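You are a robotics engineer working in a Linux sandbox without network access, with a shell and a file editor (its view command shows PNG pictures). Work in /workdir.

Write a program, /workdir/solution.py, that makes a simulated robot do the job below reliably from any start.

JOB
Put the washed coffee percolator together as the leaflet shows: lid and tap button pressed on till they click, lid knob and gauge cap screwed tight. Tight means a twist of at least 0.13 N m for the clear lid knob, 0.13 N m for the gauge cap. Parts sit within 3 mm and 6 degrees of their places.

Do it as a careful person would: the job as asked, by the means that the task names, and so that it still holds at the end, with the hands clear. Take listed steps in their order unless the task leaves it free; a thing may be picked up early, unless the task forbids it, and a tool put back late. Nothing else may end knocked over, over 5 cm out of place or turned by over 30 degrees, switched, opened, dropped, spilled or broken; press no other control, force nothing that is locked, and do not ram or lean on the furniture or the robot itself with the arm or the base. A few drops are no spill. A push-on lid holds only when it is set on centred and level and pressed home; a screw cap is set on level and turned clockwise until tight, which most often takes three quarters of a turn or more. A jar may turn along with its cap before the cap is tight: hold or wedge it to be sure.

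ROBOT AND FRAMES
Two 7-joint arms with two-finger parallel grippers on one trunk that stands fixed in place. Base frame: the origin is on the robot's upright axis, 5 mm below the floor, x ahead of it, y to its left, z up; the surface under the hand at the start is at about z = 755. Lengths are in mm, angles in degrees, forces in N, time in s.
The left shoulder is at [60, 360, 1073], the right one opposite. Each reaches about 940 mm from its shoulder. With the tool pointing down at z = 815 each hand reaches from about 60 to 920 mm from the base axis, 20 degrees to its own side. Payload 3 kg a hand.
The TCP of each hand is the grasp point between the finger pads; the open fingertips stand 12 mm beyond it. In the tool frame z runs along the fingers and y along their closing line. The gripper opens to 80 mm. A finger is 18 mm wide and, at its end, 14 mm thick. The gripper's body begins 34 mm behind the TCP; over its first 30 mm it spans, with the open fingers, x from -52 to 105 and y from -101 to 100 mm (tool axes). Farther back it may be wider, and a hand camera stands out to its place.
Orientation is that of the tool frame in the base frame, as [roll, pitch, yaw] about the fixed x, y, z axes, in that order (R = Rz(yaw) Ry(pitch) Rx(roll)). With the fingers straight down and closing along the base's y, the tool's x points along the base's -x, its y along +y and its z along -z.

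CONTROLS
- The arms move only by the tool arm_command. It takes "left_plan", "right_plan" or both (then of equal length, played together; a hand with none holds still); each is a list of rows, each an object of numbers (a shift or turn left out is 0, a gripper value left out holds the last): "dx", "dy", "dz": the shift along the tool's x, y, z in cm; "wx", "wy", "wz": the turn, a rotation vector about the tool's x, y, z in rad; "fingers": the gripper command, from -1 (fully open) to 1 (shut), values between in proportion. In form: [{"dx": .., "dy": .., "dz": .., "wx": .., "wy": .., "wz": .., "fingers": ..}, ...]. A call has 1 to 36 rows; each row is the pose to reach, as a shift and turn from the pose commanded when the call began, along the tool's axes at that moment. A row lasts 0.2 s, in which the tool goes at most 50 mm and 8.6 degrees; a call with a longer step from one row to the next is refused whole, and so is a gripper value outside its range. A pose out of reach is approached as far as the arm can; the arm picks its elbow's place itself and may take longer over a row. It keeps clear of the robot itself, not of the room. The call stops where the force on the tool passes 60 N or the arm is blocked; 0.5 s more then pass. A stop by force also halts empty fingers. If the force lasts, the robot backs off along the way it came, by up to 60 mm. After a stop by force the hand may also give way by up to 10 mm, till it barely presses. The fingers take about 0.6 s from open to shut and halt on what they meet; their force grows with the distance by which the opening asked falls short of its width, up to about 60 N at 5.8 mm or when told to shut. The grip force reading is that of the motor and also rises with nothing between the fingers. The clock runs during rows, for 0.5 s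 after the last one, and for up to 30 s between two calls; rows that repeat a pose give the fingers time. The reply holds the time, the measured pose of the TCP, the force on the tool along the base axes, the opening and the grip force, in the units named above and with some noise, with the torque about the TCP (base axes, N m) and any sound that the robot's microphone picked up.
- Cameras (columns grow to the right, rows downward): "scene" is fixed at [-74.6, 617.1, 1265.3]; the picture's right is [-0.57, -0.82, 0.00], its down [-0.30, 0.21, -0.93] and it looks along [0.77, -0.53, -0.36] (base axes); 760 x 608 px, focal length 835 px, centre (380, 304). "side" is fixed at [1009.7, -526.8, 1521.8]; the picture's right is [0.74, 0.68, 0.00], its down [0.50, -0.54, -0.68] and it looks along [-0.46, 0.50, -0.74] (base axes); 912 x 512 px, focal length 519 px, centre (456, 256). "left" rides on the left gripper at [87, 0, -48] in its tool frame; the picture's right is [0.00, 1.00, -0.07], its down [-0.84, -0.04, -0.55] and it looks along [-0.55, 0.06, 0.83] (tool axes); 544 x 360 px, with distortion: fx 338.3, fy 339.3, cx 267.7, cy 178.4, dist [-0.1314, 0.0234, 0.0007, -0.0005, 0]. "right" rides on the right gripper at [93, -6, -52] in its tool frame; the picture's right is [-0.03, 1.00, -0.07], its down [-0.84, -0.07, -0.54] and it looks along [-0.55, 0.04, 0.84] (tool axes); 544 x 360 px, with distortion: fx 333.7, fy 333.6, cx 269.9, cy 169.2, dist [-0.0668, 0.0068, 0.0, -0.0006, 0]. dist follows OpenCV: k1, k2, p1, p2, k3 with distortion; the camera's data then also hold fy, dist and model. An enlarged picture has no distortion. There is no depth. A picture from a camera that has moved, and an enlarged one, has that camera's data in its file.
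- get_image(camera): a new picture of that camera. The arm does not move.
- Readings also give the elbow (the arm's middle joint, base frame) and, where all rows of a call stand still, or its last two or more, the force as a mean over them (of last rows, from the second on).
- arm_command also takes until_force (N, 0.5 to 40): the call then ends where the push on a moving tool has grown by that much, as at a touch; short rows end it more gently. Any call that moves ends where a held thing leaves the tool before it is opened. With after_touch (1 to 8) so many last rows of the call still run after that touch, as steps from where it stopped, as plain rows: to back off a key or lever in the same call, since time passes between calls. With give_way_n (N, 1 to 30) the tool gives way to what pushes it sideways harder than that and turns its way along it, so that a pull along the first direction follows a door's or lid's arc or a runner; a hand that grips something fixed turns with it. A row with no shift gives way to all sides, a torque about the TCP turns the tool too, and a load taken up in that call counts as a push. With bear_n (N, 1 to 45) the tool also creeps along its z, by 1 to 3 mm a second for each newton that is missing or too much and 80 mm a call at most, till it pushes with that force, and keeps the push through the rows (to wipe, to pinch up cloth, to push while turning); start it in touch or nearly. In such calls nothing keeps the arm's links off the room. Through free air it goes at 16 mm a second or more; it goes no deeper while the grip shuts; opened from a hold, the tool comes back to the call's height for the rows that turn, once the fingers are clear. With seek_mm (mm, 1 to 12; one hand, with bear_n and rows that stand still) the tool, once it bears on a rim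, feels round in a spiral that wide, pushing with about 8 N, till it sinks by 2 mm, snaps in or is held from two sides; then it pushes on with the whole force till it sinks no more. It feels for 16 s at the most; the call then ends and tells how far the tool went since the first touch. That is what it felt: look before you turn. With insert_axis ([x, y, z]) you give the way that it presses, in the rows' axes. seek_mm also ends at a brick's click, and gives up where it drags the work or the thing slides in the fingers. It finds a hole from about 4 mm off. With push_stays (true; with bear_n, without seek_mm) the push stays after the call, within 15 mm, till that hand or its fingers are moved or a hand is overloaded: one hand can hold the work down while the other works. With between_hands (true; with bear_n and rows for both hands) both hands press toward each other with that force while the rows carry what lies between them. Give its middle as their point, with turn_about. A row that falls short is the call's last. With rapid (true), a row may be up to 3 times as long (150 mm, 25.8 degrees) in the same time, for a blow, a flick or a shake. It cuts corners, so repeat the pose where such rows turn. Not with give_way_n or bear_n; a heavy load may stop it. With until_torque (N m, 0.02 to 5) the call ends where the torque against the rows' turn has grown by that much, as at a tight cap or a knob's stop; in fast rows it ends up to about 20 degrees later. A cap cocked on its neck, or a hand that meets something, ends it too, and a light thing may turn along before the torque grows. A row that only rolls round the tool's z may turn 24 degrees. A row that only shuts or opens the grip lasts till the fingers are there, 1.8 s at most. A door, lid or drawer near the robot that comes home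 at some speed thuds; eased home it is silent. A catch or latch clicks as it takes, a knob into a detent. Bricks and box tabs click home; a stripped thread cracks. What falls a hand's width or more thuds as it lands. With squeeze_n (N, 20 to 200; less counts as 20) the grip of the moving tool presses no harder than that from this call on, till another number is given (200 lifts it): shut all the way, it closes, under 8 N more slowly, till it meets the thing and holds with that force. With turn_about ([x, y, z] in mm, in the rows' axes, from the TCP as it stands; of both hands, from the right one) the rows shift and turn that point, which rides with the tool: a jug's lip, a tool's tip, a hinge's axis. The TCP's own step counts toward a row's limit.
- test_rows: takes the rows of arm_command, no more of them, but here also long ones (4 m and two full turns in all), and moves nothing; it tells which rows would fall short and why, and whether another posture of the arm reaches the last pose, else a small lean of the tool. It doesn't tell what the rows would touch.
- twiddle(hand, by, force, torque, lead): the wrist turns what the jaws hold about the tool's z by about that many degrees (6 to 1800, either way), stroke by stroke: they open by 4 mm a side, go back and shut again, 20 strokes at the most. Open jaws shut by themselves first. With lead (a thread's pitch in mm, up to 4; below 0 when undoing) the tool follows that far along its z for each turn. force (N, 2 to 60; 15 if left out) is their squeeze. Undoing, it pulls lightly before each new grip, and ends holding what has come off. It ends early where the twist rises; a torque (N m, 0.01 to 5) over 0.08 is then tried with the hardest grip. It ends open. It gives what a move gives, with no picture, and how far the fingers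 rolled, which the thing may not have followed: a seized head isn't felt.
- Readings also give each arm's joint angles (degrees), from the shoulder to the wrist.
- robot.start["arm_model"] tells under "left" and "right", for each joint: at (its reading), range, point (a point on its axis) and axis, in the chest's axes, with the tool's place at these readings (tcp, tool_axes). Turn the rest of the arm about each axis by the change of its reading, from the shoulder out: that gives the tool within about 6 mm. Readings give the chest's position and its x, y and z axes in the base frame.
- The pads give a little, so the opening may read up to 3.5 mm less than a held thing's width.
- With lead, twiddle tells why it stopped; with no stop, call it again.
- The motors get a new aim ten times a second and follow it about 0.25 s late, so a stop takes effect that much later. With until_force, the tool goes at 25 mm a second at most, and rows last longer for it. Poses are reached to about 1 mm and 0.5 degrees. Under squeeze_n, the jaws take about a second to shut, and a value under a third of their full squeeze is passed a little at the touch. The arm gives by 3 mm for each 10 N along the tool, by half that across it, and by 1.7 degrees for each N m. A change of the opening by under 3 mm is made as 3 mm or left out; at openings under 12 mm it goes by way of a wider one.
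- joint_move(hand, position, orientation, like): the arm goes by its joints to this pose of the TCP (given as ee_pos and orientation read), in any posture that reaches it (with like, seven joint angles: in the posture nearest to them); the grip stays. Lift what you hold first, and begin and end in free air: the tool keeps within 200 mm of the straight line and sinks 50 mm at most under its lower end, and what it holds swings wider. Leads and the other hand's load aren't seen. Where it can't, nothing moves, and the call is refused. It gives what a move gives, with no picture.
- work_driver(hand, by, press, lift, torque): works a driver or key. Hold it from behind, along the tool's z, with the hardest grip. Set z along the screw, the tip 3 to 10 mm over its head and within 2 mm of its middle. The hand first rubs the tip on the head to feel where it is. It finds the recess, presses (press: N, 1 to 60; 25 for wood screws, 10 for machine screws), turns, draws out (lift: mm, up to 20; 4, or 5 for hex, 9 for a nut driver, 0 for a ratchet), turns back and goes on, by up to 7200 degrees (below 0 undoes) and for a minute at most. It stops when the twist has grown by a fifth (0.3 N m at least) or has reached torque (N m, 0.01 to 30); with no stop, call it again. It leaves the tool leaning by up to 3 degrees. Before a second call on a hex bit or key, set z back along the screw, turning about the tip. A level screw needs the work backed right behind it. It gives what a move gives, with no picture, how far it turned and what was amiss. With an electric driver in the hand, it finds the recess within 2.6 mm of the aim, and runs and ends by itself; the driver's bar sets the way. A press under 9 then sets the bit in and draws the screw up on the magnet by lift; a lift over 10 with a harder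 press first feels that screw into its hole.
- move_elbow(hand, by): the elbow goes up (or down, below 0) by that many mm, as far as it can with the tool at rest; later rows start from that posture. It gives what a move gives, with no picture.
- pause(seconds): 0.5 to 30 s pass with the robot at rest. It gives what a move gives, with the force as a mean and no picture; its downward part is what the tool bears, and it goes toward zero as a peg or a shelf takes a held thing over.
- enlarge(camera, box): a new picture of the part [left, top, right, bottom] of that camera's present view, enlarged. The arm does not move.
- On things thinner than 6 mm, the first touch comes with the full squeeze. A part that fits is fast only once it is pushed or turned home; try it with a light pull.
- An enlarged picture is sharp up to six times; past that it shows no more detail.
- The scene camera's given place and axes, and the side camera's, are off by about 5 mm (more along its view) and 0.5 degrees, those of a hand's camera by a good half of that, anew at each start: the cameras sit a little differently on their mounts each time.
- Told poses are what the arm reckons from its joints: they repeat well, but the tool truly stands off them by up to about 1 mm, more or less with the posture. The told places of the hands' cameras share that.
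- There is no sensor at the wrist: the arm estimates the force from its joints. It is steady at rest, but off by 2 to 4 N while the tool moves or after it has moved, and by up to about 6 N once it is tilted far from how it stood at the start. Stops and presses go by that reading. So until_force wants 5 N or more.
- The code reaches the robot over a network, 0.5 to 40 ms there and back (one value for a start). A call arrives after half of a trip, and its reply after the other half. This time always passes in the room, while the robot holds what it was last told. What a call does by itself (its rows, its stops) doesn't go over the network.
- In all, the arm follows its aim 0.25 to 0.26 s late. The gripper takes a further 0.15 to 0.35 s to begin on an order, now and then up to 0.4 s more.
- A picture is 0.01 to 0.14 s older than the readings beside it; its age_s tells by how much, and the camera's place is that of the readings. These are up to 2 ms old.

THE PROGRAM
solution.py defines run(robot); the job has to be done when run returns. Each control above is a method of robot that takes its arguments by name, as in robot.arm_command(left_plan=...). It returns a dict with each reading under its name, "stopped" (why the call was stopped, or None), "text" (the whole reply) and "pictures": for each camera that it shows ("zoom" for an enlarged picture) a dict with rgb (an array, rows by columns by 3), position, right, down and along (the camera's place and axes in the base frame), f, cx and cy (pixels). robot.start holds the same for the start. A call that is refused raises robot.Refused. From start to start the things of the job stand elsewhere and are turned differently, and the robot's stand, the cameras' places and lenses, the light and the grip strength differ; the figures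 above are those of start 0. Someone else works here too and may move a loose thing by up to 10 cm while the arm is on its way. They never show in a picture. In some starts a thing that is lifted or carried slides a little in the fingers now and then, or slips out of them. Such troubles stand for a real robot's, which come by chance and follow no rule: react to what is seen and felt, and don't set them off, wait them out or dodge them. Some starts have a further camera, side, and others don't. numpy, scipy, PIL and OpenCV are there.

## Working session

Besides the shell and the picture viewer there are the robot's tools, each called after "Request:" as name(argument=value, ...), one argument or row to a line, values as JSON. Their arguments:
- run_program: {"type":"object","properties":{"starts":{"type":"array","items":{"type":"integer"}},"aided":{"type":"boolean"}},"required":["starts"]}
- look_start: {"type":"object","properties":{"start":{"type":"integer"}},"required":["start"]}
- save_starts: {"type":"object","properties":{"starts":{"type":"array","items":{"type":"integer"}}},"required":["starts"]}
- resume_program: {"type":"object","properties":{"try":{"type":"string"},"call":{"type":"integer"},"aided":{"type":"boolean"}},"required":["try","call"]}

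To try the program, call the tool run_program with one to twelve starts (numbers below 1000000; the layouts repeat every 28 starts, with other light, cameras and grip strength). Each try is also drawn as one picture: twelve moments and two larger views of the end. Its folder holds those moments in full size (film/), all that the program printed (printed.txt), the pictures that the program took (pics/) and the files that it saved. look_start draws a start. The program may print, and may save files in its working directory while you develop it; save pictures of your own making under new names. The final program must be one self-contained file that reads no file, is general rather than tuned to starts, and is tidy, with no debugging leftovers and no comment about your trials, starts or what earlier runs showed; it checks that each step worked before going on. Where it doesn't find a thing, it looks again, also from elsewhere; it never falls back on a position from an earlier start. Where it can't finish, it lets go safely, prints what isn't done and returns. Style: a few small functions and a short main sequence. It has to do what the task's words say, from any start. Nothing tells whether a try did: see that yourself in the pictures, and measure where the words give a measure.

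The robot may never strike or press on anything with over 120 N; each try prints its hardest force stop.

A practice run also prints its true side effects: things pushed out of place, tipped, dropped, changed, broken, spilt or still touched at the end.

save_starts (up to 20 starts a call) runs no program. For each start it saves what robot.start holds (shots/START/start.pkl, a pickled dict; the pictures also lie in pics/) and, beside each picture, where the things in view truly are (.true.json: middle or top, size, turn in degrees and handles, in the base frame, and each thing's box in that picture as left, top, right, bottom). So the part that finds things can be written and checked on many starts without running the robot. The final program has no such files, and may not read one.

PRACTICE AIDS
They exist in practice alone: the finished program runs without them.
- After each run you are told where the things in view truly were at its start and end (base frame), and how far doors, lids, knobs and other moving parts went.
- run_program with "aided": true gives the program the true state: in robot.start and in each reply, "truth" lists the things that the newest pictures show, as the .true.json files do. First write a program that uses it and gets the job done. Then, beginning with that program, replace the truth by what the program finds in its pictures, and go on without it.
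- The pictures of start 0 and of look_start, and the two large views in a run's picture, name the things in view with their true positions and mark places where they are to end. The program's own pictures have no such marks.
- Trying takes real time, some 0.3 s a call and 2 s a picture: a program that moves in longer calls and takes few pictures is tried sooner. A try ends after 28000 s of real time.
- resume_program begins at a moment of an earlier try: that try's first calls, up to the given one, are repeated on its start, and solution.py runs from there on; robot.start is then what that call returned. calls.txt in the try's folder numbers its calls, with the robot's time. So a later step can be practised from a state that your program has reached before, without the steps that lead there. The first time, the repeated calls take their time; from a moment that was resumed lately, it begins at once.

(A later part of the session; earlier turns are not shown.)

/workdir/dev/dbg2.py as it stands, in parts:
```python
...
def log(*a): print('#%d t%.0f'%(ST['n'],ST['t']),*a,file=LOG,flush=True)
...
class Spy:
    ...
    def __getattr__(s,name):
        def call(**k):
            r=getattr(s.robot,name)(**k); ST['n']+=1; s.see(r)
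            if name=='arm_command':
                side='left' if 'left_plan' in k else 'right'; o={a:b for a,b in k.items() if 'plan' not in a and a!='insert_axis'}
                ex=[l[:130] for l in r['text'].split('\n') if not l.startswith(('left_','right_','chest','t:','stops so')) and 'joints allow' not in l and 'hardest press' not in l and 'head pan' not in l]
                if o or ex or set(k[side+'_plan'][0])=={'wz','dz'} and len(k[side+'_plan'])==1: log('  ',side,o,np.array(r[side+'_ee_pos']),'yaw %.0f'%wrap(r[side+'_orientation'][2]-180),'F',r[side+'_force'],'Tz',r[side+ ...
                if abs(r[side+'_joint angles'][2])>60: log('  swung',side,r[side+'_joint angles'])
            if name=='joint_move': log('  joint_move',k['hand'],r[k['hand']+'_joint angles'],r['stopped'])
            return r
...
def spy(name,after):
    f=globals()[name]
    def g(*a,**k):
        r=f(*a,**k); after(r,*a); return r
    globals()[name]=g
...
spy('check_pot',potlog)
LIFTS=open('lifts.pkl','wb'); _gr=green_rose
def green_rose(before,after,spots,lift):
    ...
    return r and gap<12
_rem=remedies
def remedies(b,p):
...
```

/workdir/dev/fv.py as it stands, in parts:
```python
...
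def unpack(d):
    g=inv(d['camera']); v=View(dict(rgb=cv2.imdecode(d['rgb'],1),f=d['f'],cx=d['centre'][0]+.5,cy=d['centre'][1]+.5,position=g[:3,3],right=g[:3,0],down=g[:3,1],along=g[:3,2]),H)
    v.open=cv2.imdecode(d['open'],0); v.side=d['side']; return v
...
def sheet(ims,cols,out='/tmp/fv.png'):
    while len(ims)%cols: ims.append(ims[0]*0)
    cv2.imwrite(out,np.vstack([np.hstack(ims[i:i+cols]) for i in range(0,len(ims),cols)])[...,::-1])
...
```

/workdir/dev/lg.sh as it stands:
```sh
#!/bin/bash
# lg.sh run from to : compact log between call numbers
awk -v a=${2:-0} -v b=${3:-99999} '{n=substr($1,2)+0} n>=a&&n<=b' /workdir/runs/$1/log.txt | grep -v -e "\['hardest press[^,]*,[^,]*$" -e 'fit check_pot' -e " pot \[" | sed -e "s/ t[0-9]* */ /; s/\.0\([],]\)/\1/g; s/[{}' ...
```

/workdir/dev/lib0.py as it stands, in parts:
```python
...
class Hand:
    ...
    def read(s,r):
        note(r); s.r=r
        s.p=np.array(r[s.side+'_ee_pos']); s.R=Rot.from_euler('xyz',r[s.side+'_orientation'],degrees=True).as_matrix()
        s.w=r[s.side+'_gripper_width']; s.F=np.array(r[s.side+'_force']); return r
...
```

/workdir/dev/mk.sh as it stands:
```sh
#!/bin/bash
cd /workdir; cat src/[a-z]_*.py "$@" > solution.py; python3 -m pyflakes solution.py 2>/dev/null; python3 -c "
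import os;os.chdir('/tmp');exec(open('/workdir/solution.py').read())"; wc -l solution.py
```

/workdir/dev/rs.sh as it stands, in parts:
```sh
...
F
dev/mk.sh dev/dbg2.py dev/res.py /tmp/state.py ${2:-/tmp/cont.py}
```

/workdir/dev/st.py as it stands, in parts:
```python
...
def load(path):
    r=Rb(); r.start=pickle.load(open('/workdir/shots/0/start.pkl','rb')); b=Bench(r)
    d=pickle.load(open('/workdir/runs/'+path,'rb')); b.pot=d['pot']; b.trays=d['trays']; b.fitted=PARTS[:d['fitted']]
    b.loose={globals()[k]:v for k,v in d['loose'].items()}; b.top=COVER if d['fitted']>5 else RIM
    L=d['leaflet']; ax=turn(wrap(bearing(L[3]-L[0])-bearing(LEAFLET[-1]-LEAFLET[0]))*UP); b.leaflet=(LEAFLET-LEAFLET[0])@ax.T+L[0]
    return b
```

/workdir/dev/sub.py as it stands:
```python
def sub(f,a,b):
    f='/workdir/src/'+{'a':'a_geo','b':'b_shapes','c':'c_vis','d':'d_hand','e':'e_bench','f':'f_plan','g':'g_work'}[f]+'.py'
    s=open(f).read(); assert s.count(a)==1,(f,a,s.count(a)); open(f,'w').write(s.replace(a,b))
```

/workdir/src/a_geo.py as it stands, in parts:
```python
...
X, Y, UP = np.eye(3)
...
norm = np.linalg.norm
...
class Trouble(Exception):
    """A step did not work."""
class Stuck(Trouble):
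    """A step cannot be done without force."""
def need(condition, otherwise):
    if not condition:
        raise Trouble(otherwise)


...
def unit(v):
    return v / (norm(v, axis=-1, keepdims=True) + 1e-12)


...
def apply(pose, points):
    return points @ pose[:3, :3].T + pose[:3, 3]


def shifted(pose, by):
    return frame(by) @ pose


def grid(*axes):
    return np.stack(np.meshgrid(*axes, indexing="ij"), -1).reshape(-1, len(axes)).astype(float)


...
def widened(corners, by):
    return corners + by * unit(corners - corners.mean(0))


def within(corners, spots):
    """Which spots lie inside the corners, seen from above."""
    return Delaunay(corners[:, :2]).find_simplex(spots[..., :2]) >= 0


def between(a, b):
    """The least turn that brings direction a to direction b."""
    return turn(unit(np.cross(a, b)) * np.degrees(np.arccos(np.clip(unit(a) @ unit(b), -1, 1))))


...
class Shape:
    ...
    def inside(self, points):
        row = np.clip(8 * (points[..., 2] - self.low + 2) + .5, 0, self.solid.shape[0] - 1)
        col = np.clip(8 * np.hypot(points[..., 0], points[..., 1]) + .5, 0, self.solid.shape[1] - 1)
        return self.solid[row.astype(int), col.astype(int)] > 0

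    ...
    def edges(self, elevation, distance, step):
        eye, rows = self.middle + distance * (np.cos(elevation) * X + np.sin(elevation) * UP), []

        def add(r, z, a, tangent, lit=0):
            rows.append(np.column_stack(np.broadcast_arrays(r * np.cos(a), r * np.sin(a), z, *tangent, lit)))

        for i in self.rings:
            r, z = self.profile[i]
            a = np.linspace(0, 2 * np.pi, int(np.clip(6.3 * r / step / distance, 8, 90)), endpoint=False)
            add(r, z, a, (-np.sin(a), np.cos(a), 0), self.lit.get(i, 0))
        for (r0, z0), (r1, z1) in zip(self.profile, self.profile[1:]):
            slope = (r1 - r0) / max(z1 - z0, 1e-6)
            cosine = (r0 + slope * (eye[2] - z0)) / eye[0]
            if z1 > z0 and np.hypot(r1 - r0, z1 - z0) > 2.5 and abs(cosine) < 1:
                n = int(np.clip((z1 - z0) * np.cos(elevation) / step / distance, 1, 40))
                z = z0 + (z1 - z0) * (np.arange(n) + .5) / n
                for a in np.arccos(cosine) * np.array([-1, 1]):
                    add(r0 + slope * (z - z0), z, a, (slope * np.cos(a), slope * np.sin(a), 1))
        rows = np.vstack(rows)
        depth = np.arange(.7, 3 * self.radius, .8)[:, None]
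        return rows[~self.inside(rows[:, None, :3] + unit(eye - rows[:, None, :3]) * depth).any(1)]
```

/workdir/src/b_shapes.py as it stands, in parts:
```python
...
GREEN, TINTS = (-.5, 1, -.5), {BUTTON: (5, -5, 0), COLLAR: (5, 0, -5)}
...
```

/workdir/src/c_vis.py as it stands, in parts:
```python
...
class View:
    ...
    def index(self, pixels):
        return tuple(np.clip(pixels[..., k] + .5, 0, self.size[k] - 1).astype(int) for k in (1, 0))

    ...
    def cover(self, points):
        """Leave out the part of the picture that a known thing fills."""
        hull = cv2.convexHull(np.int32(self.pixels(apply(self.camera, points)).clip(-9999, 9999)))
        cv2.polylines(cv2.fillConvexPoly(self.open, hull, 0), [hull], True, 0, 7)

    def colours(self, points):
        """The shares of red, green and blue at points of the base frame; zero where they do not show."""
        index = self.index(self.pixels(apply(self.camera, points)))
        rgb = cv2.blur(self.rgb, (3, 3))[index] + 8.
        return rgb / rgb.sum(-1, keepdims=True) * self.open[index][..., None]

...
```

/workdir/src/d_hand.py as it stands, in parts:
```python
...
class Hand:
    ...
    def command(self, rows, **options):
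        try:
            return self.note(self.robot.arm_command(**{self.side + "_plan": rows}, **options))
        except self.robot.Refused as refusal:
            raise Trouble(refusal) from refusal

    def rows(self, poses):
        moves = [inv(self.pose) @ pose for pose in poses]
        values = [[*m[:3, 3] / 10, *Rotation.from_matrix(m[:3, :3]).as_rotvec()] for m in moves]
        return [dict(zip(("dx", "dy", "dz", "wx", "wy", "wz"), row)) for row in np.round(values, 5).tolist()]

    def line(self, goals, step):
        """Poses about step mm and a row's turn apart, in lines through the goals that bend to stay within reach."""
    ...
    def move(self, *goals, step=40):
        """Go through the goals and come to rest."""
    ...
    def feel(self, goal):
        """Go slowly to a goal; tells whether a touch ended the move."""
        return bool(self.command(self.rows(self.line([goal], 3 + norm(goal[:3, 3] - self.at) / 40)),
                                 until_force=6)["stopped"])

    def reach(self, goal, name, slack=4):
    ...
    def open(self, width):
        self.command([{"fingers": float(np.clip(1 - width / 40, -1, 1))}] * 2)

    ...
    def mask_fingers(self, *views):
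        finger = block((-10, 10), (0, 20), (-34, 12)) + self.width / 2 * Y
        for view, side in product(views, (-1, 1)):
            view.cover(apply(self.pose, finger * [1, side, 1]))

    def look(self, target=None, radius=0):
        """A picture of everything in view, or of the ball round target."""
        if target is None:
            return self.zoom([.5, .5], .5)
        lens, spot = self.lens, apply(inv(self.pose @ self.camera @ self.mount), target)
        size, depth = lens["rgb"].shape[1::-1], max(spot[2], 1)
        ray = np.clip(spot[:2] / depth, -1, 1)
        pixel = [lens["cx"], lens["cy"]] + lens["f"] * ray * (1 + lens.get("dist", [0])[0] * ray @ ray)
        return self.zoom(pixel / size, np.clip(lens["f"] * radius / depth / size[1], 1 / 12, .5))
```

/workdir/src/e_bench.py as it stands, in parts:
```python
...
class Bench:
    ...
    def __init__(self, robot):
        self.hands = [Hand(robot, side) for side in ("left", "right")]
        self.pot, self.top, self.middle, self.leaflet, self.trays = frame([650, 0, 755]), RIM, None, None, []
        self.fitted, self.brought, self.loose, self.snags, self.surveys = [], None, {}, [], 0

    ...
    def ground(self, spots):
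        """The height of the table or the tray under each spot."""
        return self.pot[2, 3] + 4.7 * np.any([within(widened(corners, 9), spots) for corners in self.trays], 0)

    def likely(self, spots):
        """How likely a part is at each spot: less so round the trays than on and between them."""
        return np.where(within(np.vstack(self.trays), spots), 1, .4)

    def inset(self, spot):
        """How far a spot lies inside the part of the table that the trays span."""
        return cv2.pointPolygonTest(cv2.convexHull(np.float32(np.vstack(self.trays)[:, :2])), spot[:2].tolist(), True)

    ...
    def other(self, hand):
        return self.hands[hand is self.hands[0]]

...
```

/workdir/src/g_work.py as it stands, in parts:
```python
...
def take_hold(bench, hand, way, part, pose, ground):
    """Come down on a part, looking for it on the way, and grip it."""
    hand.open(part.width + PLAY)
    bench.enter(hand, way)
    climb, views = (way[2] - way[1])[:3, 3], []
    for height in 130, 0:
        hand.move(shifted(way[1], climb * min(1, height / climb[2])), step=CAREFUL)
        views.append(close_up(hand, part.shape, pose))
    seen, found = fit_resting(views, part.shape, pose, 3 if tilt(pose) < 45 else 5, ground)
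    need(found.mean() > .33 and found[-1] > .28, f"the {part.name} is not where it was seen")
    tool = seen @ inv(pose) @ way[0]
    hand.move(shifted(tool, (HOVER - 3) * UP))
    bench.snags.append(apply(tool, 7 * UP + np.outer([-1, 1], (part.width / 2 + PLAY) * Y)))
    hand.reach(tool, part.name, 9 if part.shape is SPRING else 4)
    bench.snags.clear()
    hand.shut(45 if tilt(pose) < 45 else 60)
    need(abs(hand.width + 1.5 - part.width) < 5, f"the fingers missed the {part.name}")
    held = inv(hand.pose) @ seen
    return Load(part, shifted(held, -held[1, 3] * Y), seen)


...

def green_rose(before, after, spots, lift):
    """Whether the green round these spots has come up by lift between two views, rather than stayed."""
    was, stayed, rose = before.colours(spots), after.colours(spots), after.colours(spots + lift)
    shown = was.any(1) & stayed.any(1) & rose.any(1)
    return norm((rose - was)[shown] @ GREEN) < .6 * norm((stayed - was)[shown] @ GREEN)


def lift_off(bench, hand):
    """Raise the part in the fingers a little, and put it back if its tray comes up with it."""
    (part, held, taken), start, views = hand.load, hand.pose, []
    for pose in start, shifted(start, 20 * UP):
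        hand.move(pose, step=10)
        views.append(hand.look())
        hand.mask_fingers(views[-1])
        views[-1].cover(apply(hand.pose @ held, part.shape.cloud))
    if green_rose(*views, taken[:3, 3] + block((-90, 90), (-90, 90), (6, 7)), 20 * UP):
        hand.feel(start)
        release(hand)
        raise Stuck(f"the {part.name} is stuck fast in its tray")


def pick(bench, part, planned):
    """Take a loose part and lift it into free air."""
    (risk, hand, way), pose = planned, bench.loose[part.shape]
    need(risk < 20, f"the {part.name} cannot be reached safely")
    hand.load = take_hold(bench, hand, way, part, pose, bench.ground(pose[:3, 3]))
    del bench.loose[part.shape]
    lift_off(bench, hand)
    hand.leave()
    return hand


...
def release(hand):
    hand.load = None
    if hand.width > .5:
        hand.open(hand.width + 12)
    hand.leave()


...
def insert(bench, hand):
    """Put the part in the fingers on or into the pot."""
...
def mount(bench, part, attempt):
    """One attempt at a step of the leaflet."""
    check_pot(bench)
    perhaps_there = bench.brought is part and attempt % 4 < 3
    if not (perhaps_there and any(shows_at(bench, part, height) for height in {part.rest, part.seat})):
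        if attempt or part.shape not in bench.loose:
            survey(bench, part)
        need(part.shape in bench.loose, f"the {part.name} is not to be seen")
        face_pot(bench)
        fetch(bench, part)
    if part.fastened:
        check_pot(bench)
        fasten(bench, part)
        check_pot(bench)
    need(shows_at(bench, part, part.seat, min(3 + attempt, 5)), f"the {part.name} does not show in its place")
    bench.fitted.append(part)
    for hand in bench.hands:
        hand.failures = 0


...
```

```bash
cd /workdir && cat > dev/lf.py <<'F'
import sys; sys.path.insert(0,'/workdir/dev')
from fv import *
STUCK={('048_start3','SPREADER'),('048_start8','COLLAR'),('048_start12','SPRING'),('048_start18','SPREADER'),('048_start19','SPRING')}
R={True:[],False:[]}; ims=[]
def err(a,b,spots,lift):
    was,now=a.colours(spots),b.colours(spots+lift*UP); shown=was.any(1)&now.any(1)
    return np.corrcoef(was[shown]@GREEN,now[shown]@GREEN)[0,1]
for f in sorted(glob.glob('/workdir/runs/*/lifts.pkl')):
    run=f.split('/')[-2]; f=open(f,'rb')
    while True:
        try: n,sn,gap,a,b,spots=pickle.load(f)
        except Exception: break
        a,b=unpack(a),unpack(b); mid=spots.mean(0)-6.5*UP; out=[]
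        sp=mid+grid(range(-90,91,3),range(-90,91,3),[0])
        stay=max(err(a,b,sp+h*UP,0) for h in(-5,0,5,10)); rose=max(err(a,b,sp+5*UP,l) for l in(12,16,20))
        out+=[(1-rose)/(1-stay)]
        e=[err(a,b,sp+5*UP,l) for l in range(-4,25,2)]; out+=[-4+2*np.argmax(e),max(e)]
        st=(run,sn) in STUCK; R[st].append((out,run[9:],sn,n,round(gap)))
        if st and out[0]>.8: ims+=[cv2.resize(v.rgb*(.5+.5*v.open[...,None]),(400,266)).astype(np.uint8) for v in(a,b)]
for r in R[True]: print('S',np.array(r[0]),r[1:])
for r in sorted(R[False])[:6]: print('F',np.array(r[0]),r[1:])
print(np.unique([r[0][1] for r in R[False]],return_counts=True))
if ims: sheet(ims,4)
F
OMP_NUM_THREADS=1 python3 dev/lf.py
```

```text
S [ 0.15 20.    0.95] ('12', 'SPRING', 271, -9)
S [ 0.17 18.    0.9 ] ('18', 'SPREADER', 232, -14)
S [ 0.17 20.    0.95] ('18', 'SPREADER', 339, 55)
S [ 0.05 20.    0.97] ('18', 'SPREADER', 395, -92)
S [ 0.23 24.    0.95] ('19', 'SPRING', 146, 39)
S [ 0.65 18.    0.89] ('3', 'SPREADER', 253, -9)
S [ 0.08 20.    0.95] ('3', 'SPREADER', 322, -54)
S [ 0.41 14.    0.96] ('8', 'COLLAR', 193, -9)
S [0.78 6.   0.96] ('8', 'COLLAR', 348, -8)
F [ 1.27 -4.    0.4 ] ('22', 'COLLAR', 155, 78)
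F [1.44 0.   0.45] ('22', 'SPREADER', 223, 30)
F [ 1.51 -4.    0.51] ('22', 'LID', 258, 28)
F [1.95 6.   0.72] ('5', 'LID', 265, 27)
F [2.27 0.   0.59] ('17', 'LID', 243, 20)
F [2.43 0.   0.86] ('22', 'BASKET', 188, 50)
(array([-4, -2,  0,  2,  4,  6]), array([ 4,  8, 27,  5,  2,  1]))
```

```bash
cd /workdir && cat > /tmp/e.py <<'F'
import sys; sys.path.insert(0,'dev')
from sub import sub
s=open('src/g_work.py').read()
a=s.index('def green_rose('); b=s.index('def pick(')
s=s[:a]+'''def tray_rose(before, after, spots):
    """Whether the green at these spots of one view shows higher up in the other."""
    was, matches = before.colours(spots), {}
    for rise in range(-4, 25, 2):
        now = after.colours(spots + rise * UP)
        shown = was.any(1) & now.any(1)
        matches[rise] = np.corrcoef(was[shown] @ GREEN, now[shown] @ GREEN)[0, 1] if shown.sum() > 200 else 0
    return max(matches.values()) > .8 and max(matches, key=matches.get) > 10


def try_lifting(hand):
    """Raise the part in the fingers a little, and put it back if the tray comes up with it."""
    (part, held, taken), start, views = hand.load, hand.pose, []
    for pose in start, shifted(start, 20 * UP):
        hand.move(pose, step=10)
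        views.append(hand.look())
        hand.mask_fingers(views[-1])
        views[-1].cover(apply(hand.pose @ held, part.shape.cloud))
    if tray_rose(*views, taken[:3, 3] + grid(range(-90, 91, 3), range(-90, 91, 3), [5])):
        hand.feel(start)
        release(hand)
        raise Stuck(f"the {part.name} is stuck fast in the tray's rim")


'''+s[b:]
open('src/g_work.py','w').write(s)
sub('g','''    lift_off(bench, hand)
''','''    if any(abs(depth(corners, pose[:3, 3])) < part.shape.radius + 15 for corners in bench.trays):
        try_lifting(hand)
    else:
        hand.move(shifted(hand.pose, 20 * UP), step=10)
''')
sub('a','''def between(a, b):''','''def depth(corners, spot):
    """How far a spot lies inside the corners, seen from above."""
    return cv2.pointPolygonTest(cv2.convexHull(np.float32(corners[:, :2])), spot[:2].tolist(), True)


def between(a, b):''')
sub('a','''        depth = np.arange(.7, 3 * self.radius, .8)[:, None]
        return rows[~self.inside(rows[:, None, :3] + unit(eye - rows[:, None, :3]) * depth).any(1)]''','''        steps = np.arange(.7, 3 * self.radius, .8)[:, None]
        return rows[~self.inside(rows[:, None, :3] + unit(eye - rows[:, None, :3]) * steps).any(1)]

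''')
sub('d','''        size, depth = lens["rgb"].shape[1::-1], max(spot[2], 1)
        ray = np.clip(spot[:2] / depth, -1, 1)''','''        size, distance = lens["rgb"].shape[1::-1], max(spot[2], 1)
        ray = np.clip(spot[:2] / distance, -1, 1)''')
sub('d','''radius / depth / size[1]''','''radius / distance / size[1]''')
sub('e','''        return cv2.pointPolygonTest(cv2.convexHull(np.float32(np.vstack(self.trays)[:, :2])), spot[:2].tolist(), True)''','''        return depth(np.vstack(self.trays), spot)''')
sub('e','''        """How likely a part is at each spot: less so round the trays than on and between them."""
        return np.where(within(np.vstack(self.trays), spots), 1, .4)''','''        """How likely a part is at each spot: less so away from the trays, and where it was sought in vain."""
        near = [within(np.vstack([widened(corners, by) for corners in self.trays]), spots) for by in (25, 70)]
        missed = sum(norm((spots - miss)[..., :2], axis=-1) < 15 for miss in self.misses)
        return (.4 + .3 * sum(near)) * .6 ** missed''')
sub('e','''        self.fitted, self.brought, self.loose, self.snags, self.surveys = [], None, {}, [], 0''','''        self.fitted, self.brought, self.loose, self.snags, self.misses, self.surveys = [], None, {}, [], [], 0''')
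sub('g','''    need(abs(hand.width + 1.5 - part.width) < 5, f''','''    need(-5.5 < hand.width - part.width * bench.scale < 1.2, f''')
sub('g','''    hand.load = take_hold(bench, hand, way, part, pose, bench.ground(pose[:3, 3]))
''','''    bench.misses.append(apply(pose, part.shape.middle))
    hand.load = take_hold(bench, hand, way, part, pose, bench.ground(pose[:3, 3]))
    bench.misses.pop()
''')
sub('g','''    bench.fitted.append(part)
''','''    bench.fitted.append(part)
    bench.misses.clear()
''')
s=open('dev/dbg2.py').read()
a=s.index("LIFTS=open("); b=s.index("_rem=remedies")
s=s[:a]+"spy('tray_rose',lambda r,*a: log(' tray_rose',r))\n"+s[b:]
open('dev/dbg2.py','w').write(s)
F
python3 /tmp/e.py; grep -n "depth" src/*.py | cut -c1-120; for s in 17 5; do grep -e swung -e '==' runs/048_start$s/log.txt | awk '/==/{print;k=0} /swung/{if(k++%45==0)print}' | cut -c1-100 | grep -B1 swung; done; W=170 dev/lg.sh 048_start3 128 145 | grep -v search | tail -5; W=170 dev/lg.sh 048_start12 140 240 | grep -v -e search -e swung| grep -B3 'fell short'
```

```text
src/a_geo.py:94:def depth(corners, spot):
src/e_bench.py:47:        return depth(np.vstack(self.trays), spot)
src/g_work.py:88:    if any(abs(depth(corners, pose[:3, 3])) < part.shape.radius + 15 for corners in bench.trays):
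#88 t136 == basket spring 
#96 t150   swung right [-87.5, -27.1, 137.4, 162.1, -8.3, -20.8, 49.3]
#122 t186 == brass collar 
#130 t198   swung right [-118.5, -18.5, 137.0, 168.3, -20.7, -18.3, 42.6]
--
#189 t284 == spreader plate 
#195 t294   swung right [63.6, 8.1, -62.6, 137.1, 22.2, 43.4, -120.7]
#225 t333 == lid 
#247 t367   swung right [75.4, -82.9, -64.6, 145.7, -37.4, 65.3, -42.9]
#285 t418 == lid knob 
#308 t455   swung right [77.6, -84.0, -61.7, 143.3, -37.2, 68.2, -40.1]
#409 t608 == gauge tube 
#432 t643   swung right [67.6, -82.7, -62.2, 139.0, -28.1, 79.6, -58.3]
#445 t664 == gauge cap 
#468 t702   swung right [65.3, -82.7, -66.6, 142.7, -30.6, 76.2, -60.8]
#586 t884 == tap button 
#608 t919   swung left [-17.6, -33.2, 70.8, 135.7, 4.5, 48.1, 72.6]
#677 t1015   swung left [-61.3, -27.0, 119.5, 144.8, 6.7, 13.4, 64.5]
#177 t268 == coffee basket 
#182 t275   swung left [116.5, -21.6, -104.2, 118.3, -24.7, 58.7, -35.3]
#213 t317 == spreader plate 
#218 t325   swung left [135.4, -48.3, -111.6, 88.1, -45.8, 75.5, -0.5]
#246 t364 == lid 
#269 t396   swung left [77.0, -81.7, -69.6, 149.6, -55.5, 52.6, -19.1]
#309 t450 == lid knob 
#332 t485   swung left [77.9, -81.8, -66.3, 147.8, -53.2, 54.9, -18.7]
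#401 t607   swung left [155.1, -52.3, -104.7, 97.7, -52.8, 73.5, -26.6]
#416 t629 == gauge tube 
#438 t662   swung left [86.0, -83.9, -67.0, 146.5, -51.9, 58.1, -23.1]
#451 t681 == gauge cap 
#472 t715   swung left [83.9, -82.7, -72.5, 149.6, -54.9, 53.4, -25.1]
#598 t903 == tap button 
#618 t939   swung left [73.5, -81.6, -88.3, 151.9, -54.0, 51.9, -49.1]
#129 plan_pick left risk 1.21 [585.84 246.61 769.56] [-180. 8. 0.] up [0. 0. 251.]
#135 fit take_hold COLLAR [0.74 0.08] d [-1.26 0.37 0.27] at [584.6 247. 759.9] tilt 0.3 true [642 231 760] tilt 0 z[755 765]
#135 fit take_hold COLLAR [0.74 0.07] d [-1.41 0.37 0.15] at [584.4 247. 759.6] tilt 0.0 true [642 231 760] tilt 0 z[755 765]
#135 !! TROUBLE the brass collar is not where it was seen @ [fetch pick take_hold need] true [642 231 760] tilt 0 z[755 765]
#139 == brass collar again
#223 left force: 6 [745.4 212.9 783.9] yaw -60 F [2.1 1.1 2.9] Tz -0.07 w 31.5 [the left forearm leant on something up to 20 N stopped in row 8 (left hand): the arm was b
#224 left force: 6 [748. 212.8 784.5] yaw -60 F [0.8 2.1 1.6] Tz 0.05 w 31.5 [the left forearm leant on something up to 31 N]
#225 left [748.3 211.5 783.7] yaw -60 F [1.3 1.4 0.7] Tz 0.09 w 31.5 [the left forearm leant on something up to 56 N]
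#225 !! TROUBLE the left hand fell short @ [fetch pick take_hold reach settle move] true [745 214 763] tilt 0 z[753 773]
```

```bash
cd /workdir && cat > /tmp/e.py <<'F'
import sys; sys.path.insert(0,'dev')
from sub import sub
sub('d','''        return bool(self.command(self.rows(self.line([goal], 3 + norm(goal[:3, 3] - self.at) / 40)),
                                 until_force=6)["stopped"])
''','''        rows = self.rows(self.line([goal], 3 + norm(goal[:3, 3] - self.at) / 40))
        stopped = self.command(rows, until_force=6)["stopped"]
        if "blocked" in str(stopped):
            self.failures += 1
            raise Trouble(stopped)
        return bool(stopped)
''')
s=open('dev/dbg2.py').read()
s=s.replace("if abs(r[side+'_joint angles'][2])>60:","if abs(r[side+'_joint angles'][2])>100 and 'squeeze_n' in k:")
open('dev/dbg2.py','w').write(s)
F
python3 /tmp/e.py; grep -h blocked runs/0[234]*/log.txt | grep until_force | cut -c1-260 | head -5; dev/mk.sh dev/dbg2.py
```

```text
#118 t185    left {'until_force': 6} [814.8 253.1 798.2] yaw 15 F [-1.1, -0.1, -0.8] Tz -0.13 w 31.2 ['the left forearm leant on something, up to 39 N', 'hardest press of base, trunk or arm so far: 32 N', 'stopped in row 4 (left hand): the arm was blocked (for
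#119 t187    left {'until_force': 6} [821.7 251.1 800.2] yaw 15 F [-0.7, 1.3, -2.1] Tz -0.17 w 31.2 ['the left forearm leant on something, up to 75 N', 'hardest press of base, trunk or arm so far: 67 N', 'stopped in row 8 (left hand): the arm was blocked (fore
#159 t251    left {'until_force': 6} [813.5 254.  799. ] yaw 15 F [-1.0, 0.4, 0.0] Tz -0.1 w 31.2 ['the left forearm leant on something, up to 40 N', 'hardest press of base, trunk or arm so far: 67 N', 'stopped in row 5 (left hand): the arm was blocked (forear
#160 t254    left {'until_force': 6} [818.1 251.8 809.9] yaw 15 F [1.0, 0.0, -0.7] Tz -0.14 w 31.2 ['the left forearm leant on something, up to 59 N', 'hardest press of base, trunk or arm so far: 67 N', 'stopped in row 6 (left hand): the arm was blocked (forea
#223 t396    left {'until_force': 6} [745.4 212.9 783.9] yaw -60 F [2.1, 1.1, 2.9] Tz -0.07 w 31.5 ['the left forearm leant on something, up to 20 N', 'stopped in row 8 (left hand): the arm was blocked; the commanded pose is now the measured one']
1460 solution.py
```

Request:
run_program(
  starts=[47,23,26,27,30,39],
  aided=true,
)

```text
start 47: the program ran to its end; ended at 991 s after 650 calls; force stops 0; side effects: none; picture: runs/049_start47/film.png
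truly, at the start (base frame, mm): coffee percolator middle [675.0, -110.0, 846.0], turned -104.0 degrees; pump stem middle [591.0, 198.0, 827.0], turned 162.0 degrees; basket spring middle [526.0, -167.0, 753.0], turned 73.0 degrees; brass collar middle [718.0, 185.0, 753.0], turned -4.0 degrees; coffee basket middle [660.0, 65.0, 769.0], turned 147.0 degrees; spreader plate middle [817.0, 77.0, 757.0], turned -87.0 degrees; gauge tube middle [654.0, -435.0, 813.0], turned 136.0 degrees; percolator lid middle [746.0, -370.0, 764.0], turned -79.0 degrees; clear lid knob middle [611.0, -324.0, 762.0], turned 45.0 degrees; gauge cap middle [558.0, -325.0, 761.0], turned -32.0 degrees; tap button middle [563.0, -427.0, 759.0], turned -102.0 degrees; green parts tray middle [735.0, 121.0, 750.0], turned -96.0 degrees; green parts tray middle [693.0, -389.0, 755.0], turned -90.0 degrees
truly, at the end (base frame, mm): coffee percolator middle [669.0, -117.0, 846.0], turned -94.0 degrees; pump stem middle [695.0, -118.0, 866.0], turned -174.0 degrees; basket spring middle [695.0, -117.0, 865.0], turned 133.0 degrees; brass collar middle [695.0, -117.0, 879.0], turned 36.0 degrees; coffee basket middle [695.0, -118.0, 905.0], turned 143.0 degrees; spreader plate middle [694.0, -118.0, 934.0], turned -150.0 degrees; gauge tube middle [619.0, -178.0, 867.0], turned 146.0 degrees; percolator lid middle [694.0, -119.0, 957.0], turned -24.0 degrees; clear lid knob middle [694.0, -119.0, 980.0], turned 132.0 degrees; gauge cap middle [619.0, -178.0, 924.0], turned 117.0 degrees; tap button middle [584.0, -111.0, 827.0], turned 59.0 degrees
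truly, parts that move: mash mill crank turns from 0 (shut) to 360 (open) degrees: -0 at the start, -0 to -0 on the way, -0 at the end; cheese grater crank turns from 0 (shut) to 360 (open) degrees: -0 at the start, -0 to -0 on the way, -0 at the end
The percolator is put together.
t 991.1 calls 650 cpu 89

start 23: the program ran to its end; ended at 1024 s after 631 calls; force stops 0; side effects: none; picture: runs/049_start23/film.png
truly, at the start (base frame, mm): coffee percolator middle [589.0, 154.0, 859.0], turned -88.0 degrees; pump stem middle [694.0, -201.0, 840.0], turned 84.0 degrees; basket spring middle [743.0, -42.0, 771.0], turned -18.0 degrees; brass collar middle [591.0, -99.0, 766.0], turned 81.0 degrees; coffee basket middle [671.0, -96.0, 782.0], turned 62.0 degrees; spreader plate middle [543.0, -169.0, 770.0], turned -113.0 degrees; gauge tube middle [649.0, 491.0, 826.0], turned 145.0 degrees; percolator lid middle [527.0, 389.0, 777.0], turned -64.0 degrees; clear lid knob middle [623.0, 362.0, 776.0], turned -39.0 degrees; gauge cap middle [677.0, 464.0, 775.0], turned 139.0 degrees; tap button middle [712.0, 375.0, 772.0], turned 9.0 degrees; green parts tray middle [586.0, 416.0, 768.0], turned 98.0 degrees; coffee percolator leaflet middle [859.0, 186.0, 1043.0], turned -84.0 degrees; green parts tray middle [656.0, -131.0, 763.0], turned 92.0 degrees
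truly, at the end (base frame, mm): coffee percolator middle [589.0, 159.0, 859.0], turned -85.0 degrees; pump stem middle [613.0, 160.0, 879.0], turned 59.0 degrees; basket spring middle [613.0, 160.0, 878.0], turned -103.0 degrees; brass collar middle [613.0, 161.0, 892.0], turned 176.0 degrees; coffee basket middle [614.0, 160.0, 918.0], turned 66.0 degrees; spreader plate middle [614.0, 161.0, 947.0], turned -64.0 degrees; gauge tube middle [548.0, 91.0, 880.0], turned 72.0 degrees; percolator lid middle [613.0, 161.0, 970.0], turned -16.0 degrees; clear lid knob middle [613.0, 161.0, 993.0], turned -109.0 degrees; gauge cap middle [548.0, 91.0, 937.0], turned -55.0 degrees; tap button middle [503.0, 152.0, 840.0], turned 1.0 degrees
The percolator is put together.
t 1024.2 calls 631 cpu 96

start 26: the program ran to its end; ended at 992 s after 659 calls; force stops 0; side effects: none; picture: runs/049_start26/film.png
truly, at the start (base frame, mm): coffee percolator middle [656.0, 18.0, 848.0], turned -104.0 degrees; pump stem middle [560.0, -305.0, 828.0], turned -82.0 degrees; basket spring middle [538.0, 82.0, 751.0], turned 72.0 degrees; brass collar middle [566.0, -179.0, 750.0], turned -26.0 degrees; coffee basket middle [649.0, -170.0, 767.0], turned -85.0 degrees; spreader plate middle [688.0, -289.0, 754.0], turned -27.0 degrees; gauge tube middle [739.0, 319.0, 813.0], turned 56.0 degrees; percolator lid middle [620.0, 241.0, 763.0], turned -65.0 degrees; clear lid knob middle [732.0, 204.0, 761.0], turned 31.0 degrees; gauge cap middle [805.0, 330.0, 760.0], turned -21.0 degrees; tap button middle [796.0, 235.0, 757.0], turned -119.0 degrees; green parts tray middle [704.0, -239.0, 747.0], turned 93.0 degrees; green parts tray middle [680.0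, 270.0, 753.0], turned 93.0 degrees; coffee percolator leaflet middle [933.0, 19.0, 1027.0], turned -87.0 degrees
truly, at the end (base frame, mm): coffee percolator middle [649.0, 6.0, 848.0], turned -79.0 degrees; pump stem middle [676.0, 11.0, 869.0], turned -41.0 degrees; basket spring middle [676.0, 12.0, 868.0], turned 44.0 degrees; brass collar middle [676.0, 12.0, 883.0], turned 44.0 degrees; coffee basket middle [676.0, 12.0, 910.0], turned -59.0 degrees; spreader plate middle [676.0, 12.0, 941.0], turned -17.0 degrees; gauge tube middle [616.0, -69.0, 870.0], turned 2.0 degrees; percolator lid middle [675.0, 11.0, 964.0], turned -85.0 degrees; clear lid knob middle [675.0, 11.0, 988.0], turned 136.0 degrees; gauge cap middle [615.0, -69.0, 930.0], turned -155.0 degrees; tap button middle [561.0, -11.0, 828.0], turned -111.0 degrees
The percolator is put together.
t 991.9 calls 659 cpu 90

start 27: the program ran to its end; ended at 1013 s after 654 calls; force stops 0; side effects: none; picture: runs/049_start27/film.png
truly, at the start (base frame, mm): coffee percolator middle [730.0, -12.0, 855.0], turned -107.0 degrees; pump stem middle [771.0, 339.0, 836.0], turned -175.0 degrees; basket spring middle [666.0, 180.0, 766.0], turned -4.0 degrees; brass collar middle [612.0, 296.0, 761.0], turned -152.0 degrees; coffee basket middle [759.0, 220.0, 777.0], turned 154.0 degrees; spreader plate middle [915.0, 304.0, 765.0], turned -110.0 degrees; gauge tube middle [734.0, -308.0, 822.0], turned -120.0 degrees; percolator lid middle [838.0, -243.0, 773.0], turned 48.0 degrees; clear lid knob middle [692.0, -188.0, 771.0], turned -94.0 degrees; gauge cap middle [671.0, -293.0, 770.0], turned -6.0 degrees; tap button middle [639.0, -223.0, 767.0], turned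 -35.0 degrees; green parts tray middle [780.0, -253.0, 763.0], turned -77.0 degrees; green parts tray middle [784.0, 268.0, 758.0], turned -86.0 degrees
truly, at the end (base frame, mm): coffee percolator middle [740.0, -23.0, 855.0], turned -93.0 degrees; pump stem middle [764.0, -25.0, 875.0], turned 179.0 degrees; basket spring middle [764.0, -24.0, 874.0], turned -50.0 degrees; brass collar middle [764.0, -24.0, 889.0], turned 160.0 degrees; coffee basket middle [765.0, -25.0, 914.0], turned 165.0 degrees; spreader plate middle [765.0, -24.0, 944.0], turned 155.0 degrees; gauge tube middle [691.0, -86.0, 876.0], turned -99.0 degrees; percolator lid middle [765.0, -25.0, 967.0], turned 87.0 degrees; clear lid knob middle [765.0, -25.0, 990.0], turned 68.0 degrees; gauge cap middle [691.0, -87.0, 934.0], turned -4.0 degrees; tap button middle [654.0, -19.0, 836.0], turned 151.0 degrees
truly, parts that move: mash mill crank turns from 0 (shut) to 360 (open) degrees: -0 at the start, -0 to -0 on the way, -0 at the end; cheese grater crank turns from 0 (shut) to 360 (open) degrees: -0 at the start, -0 to -0 on the way, -0 at the end
The percolator is put together.
t 1013.5 calls 654 cpu 89

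start 30: the program ran to its end; ended at 1017 s after 648 calls; force stops 0; side effects: none; picture: runs/049_start30/film.png
truly, at the start (base frame, mm): coffee percolator middle [730.0, 100.0, 863.0], turned -80.0 degrees; pump stem middle [585.0, 321.0, 843.0], turned 30.0 degrees; basket spring middle [640.0, 284.0, 771.0], turned 126.0 degrees; brass collar middle [753.0, 427.0, 766.0], turned -133.0 degrees; coffee basket middle [719.0, 346.0, 783.0], turned 41.0 degrees; spreader plate middle [834.0, 467.0, 770.0], turned 127.0 degrees; gauge tube middle [744.0, -236.0, 829.0], turned -154.0 degrees; percolator lid middle [854.0, -114.0, 778.0], turned 167.0 degrees; clear lid knob middle [705.0, -127.0, 776.0], turned -15.0 degrees; gauge cap middle [673.0, -243.0, 775.0], turned -174.0 degrees; tap button middle [640.0, -163.0, 773.0], turned -131.0 degrees; green parts tray middle [796.0, -163.0, 769.0], turned -74.0 degrees; green parts tray middle [736.0, 403.0, 763.0], turned -82.0 degrees
truly, at the end (base frame, mm): coffee percolator middle [731.0, 99.0, 863.0], turned -82.0 degrees; pump stem middle [757.0, 103.0, 884.0], turned 53.0 degrees; basket spring middle [758.0, 102.0, 883.0], turned 163.0 degrees; brass collar middle [758.0, 102.0, 898.0], turned -110.0 degrees; coffee basket middle [757.0, 103.0, 925.0], turned 19.0 degrees; spreader plate middle [756.0, 103.0, 956.0], turned 60.0 degrees; gauge tube middle [693.0, 25.0, 885.0], turned -147.0 degrees; percolator lid middle [756.0, 102.0, 979.0], turned 171.0 degrees; clear lid knob middle [756.0, 102.0, 1003.0], turned -85.0 degrees; gauge cap middle [692.0, 26.0, 945.0], turned 70.0 degrees; tap button middle [642.0, 87.0, 843.0], turned 45.0 degrees
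The percolator is put together.
t 1017.0 calls 648 cpu 90

start 39: the program ran to its end; ended at 1069 s after 682 calls; force stops 0; side effects: none; picture: runs/049_start39/film.png
truly, at the start (base frame, mm): coffee percolator middle [553.0, 116.0, 857.0], turned -89.0 degrees; pump stem middle [672.0, 371.0, 840.0], turned 105.0 degrees; basket spring middle [445.0, 338.0, 772.0], turned -139.0 degrees; brass collar middle [525.0, 476.0, 767.0], turned 44.0 degrees; coffee basket middle [541.0, 370.0, 783.0], turned -61.0 degrees; spreader plate middle [669.0, 452.0, 771.0], turned 25.0 degrees; gauge tube middle [657.0, -200.0, 825.0], turned 142.0 degrees; percolator lid middle [710.0, -74.0, 777.0], turned 100.0 degrees; clear lid knob middle [604.0, -111.0, 776.0], turned 175.0 degrees; gauge cap middle [564.0, -212.0, 775.0], turned -80.0 degrees; tap button middle [544.0, -152.0, 772.0], turned -99.0 degrees; coffee percolator leaflet middle [848.0, 161.0, 1044.0], turned -84.0 degrees; green parts tray middle [672.0, -126.0, 769.0], turned -69.0 degrees; green parts tray middle [585.0, 423.0, 764.0], turned -93.0 degrees
truly, at the end (base frame, mm): coffee percolator middle [566.0, 112.0, 857.0], turned -85.0 degrees; pump stem middle [591.0, 114.0, 877.0], turned 55.0 degrees; basket spring middle [592.0, 114.0, 876.0], turned -48.0 degrees; brass collar middle [591.0, 114.0, 890.0], turned 95.0 degrees; coffee basket middle [592.0, 114.0, 916.0], turned -87.0 degrees; spreader plate middle [590.0, 115.0, 945.0], turned -14.0 degrees; gauge tube middle [527.0, 45.0, 878.0], turned 149.0 degrees; percolator lid middle [590.0, 114.0, 966.0], turned 13.0 degrees; clear lid knob middle [590.0, 114.0, 989.0], turned 114.0 degrees;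 gauge cap middle [527.0, 45.0, 935.0], turned -40.0 degrees; tap button middle [482.0, 104.0, 839.0], turned 80.0 degrees
truly, parts that move: mash mill crank turns from 0 (shut) to 360 (open) degrees: -0 at the start, -0 to -0 on the way, -0 at the end; cheese grater crank turns from 0 (shut) to 360 (open) degrees: -0 at the start, -0 to -0 on the way, -0 at the end
Trouble: the pump stem slipped out
The percolator is put together.
t 1069.5 calls 682 cpu 95
```

```bash
cd /workdir && ls && ls src dev runs | tail -80 && wc -l solution.py src/*.py
```

```text
dev
pics
runs
shots
solution.py
src
start0
015_start21
016_start0
016_start2
016_start21
017_start0
018_start0
019_start0
019_start2
019_start20
019_start24
020_start2
021_start2
022_start2
023_start2
024_start0
024_start12
024_start20
024_start24
024_start25
024_start6
025_start24
026_start0
026_start1
026_start12
026_start20
026_start25
026_start6
027_start0
028_start12
030_start12
031_start12
032_start12
033_start10
033_start18
033_start28
033_start34
033_start57
033_start8
034_start12
035_start18
036_start18
037_start14
037_start3
037_start4
037_start5
037_start7
037_start9
038_start3
039_start3
040_start3
041_start3
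042_start3
043_start3
044_start8
045_start9
046_start9
047_start9
048_start12
048_start17
048_start18
048_start19
048_start22
048_start3
048_start5
048_start8
049_start23
049_start26
049_start27
049_start30
049_start39
049_start47

src:
a_geo.py
b_shapes.py
c_vis.py
d_hand.py
e_bench.py
f_plan.py
g_work.py
  1460 solution.py
   174 src/a_geo.py
    53 src/b_shapes.py
   173 src/c_vis.py
   165 src/d_hand.py
   236 src/e_bench.py
   194 src/f_plan.py
   390 src/g_work.py
  2845 total
```

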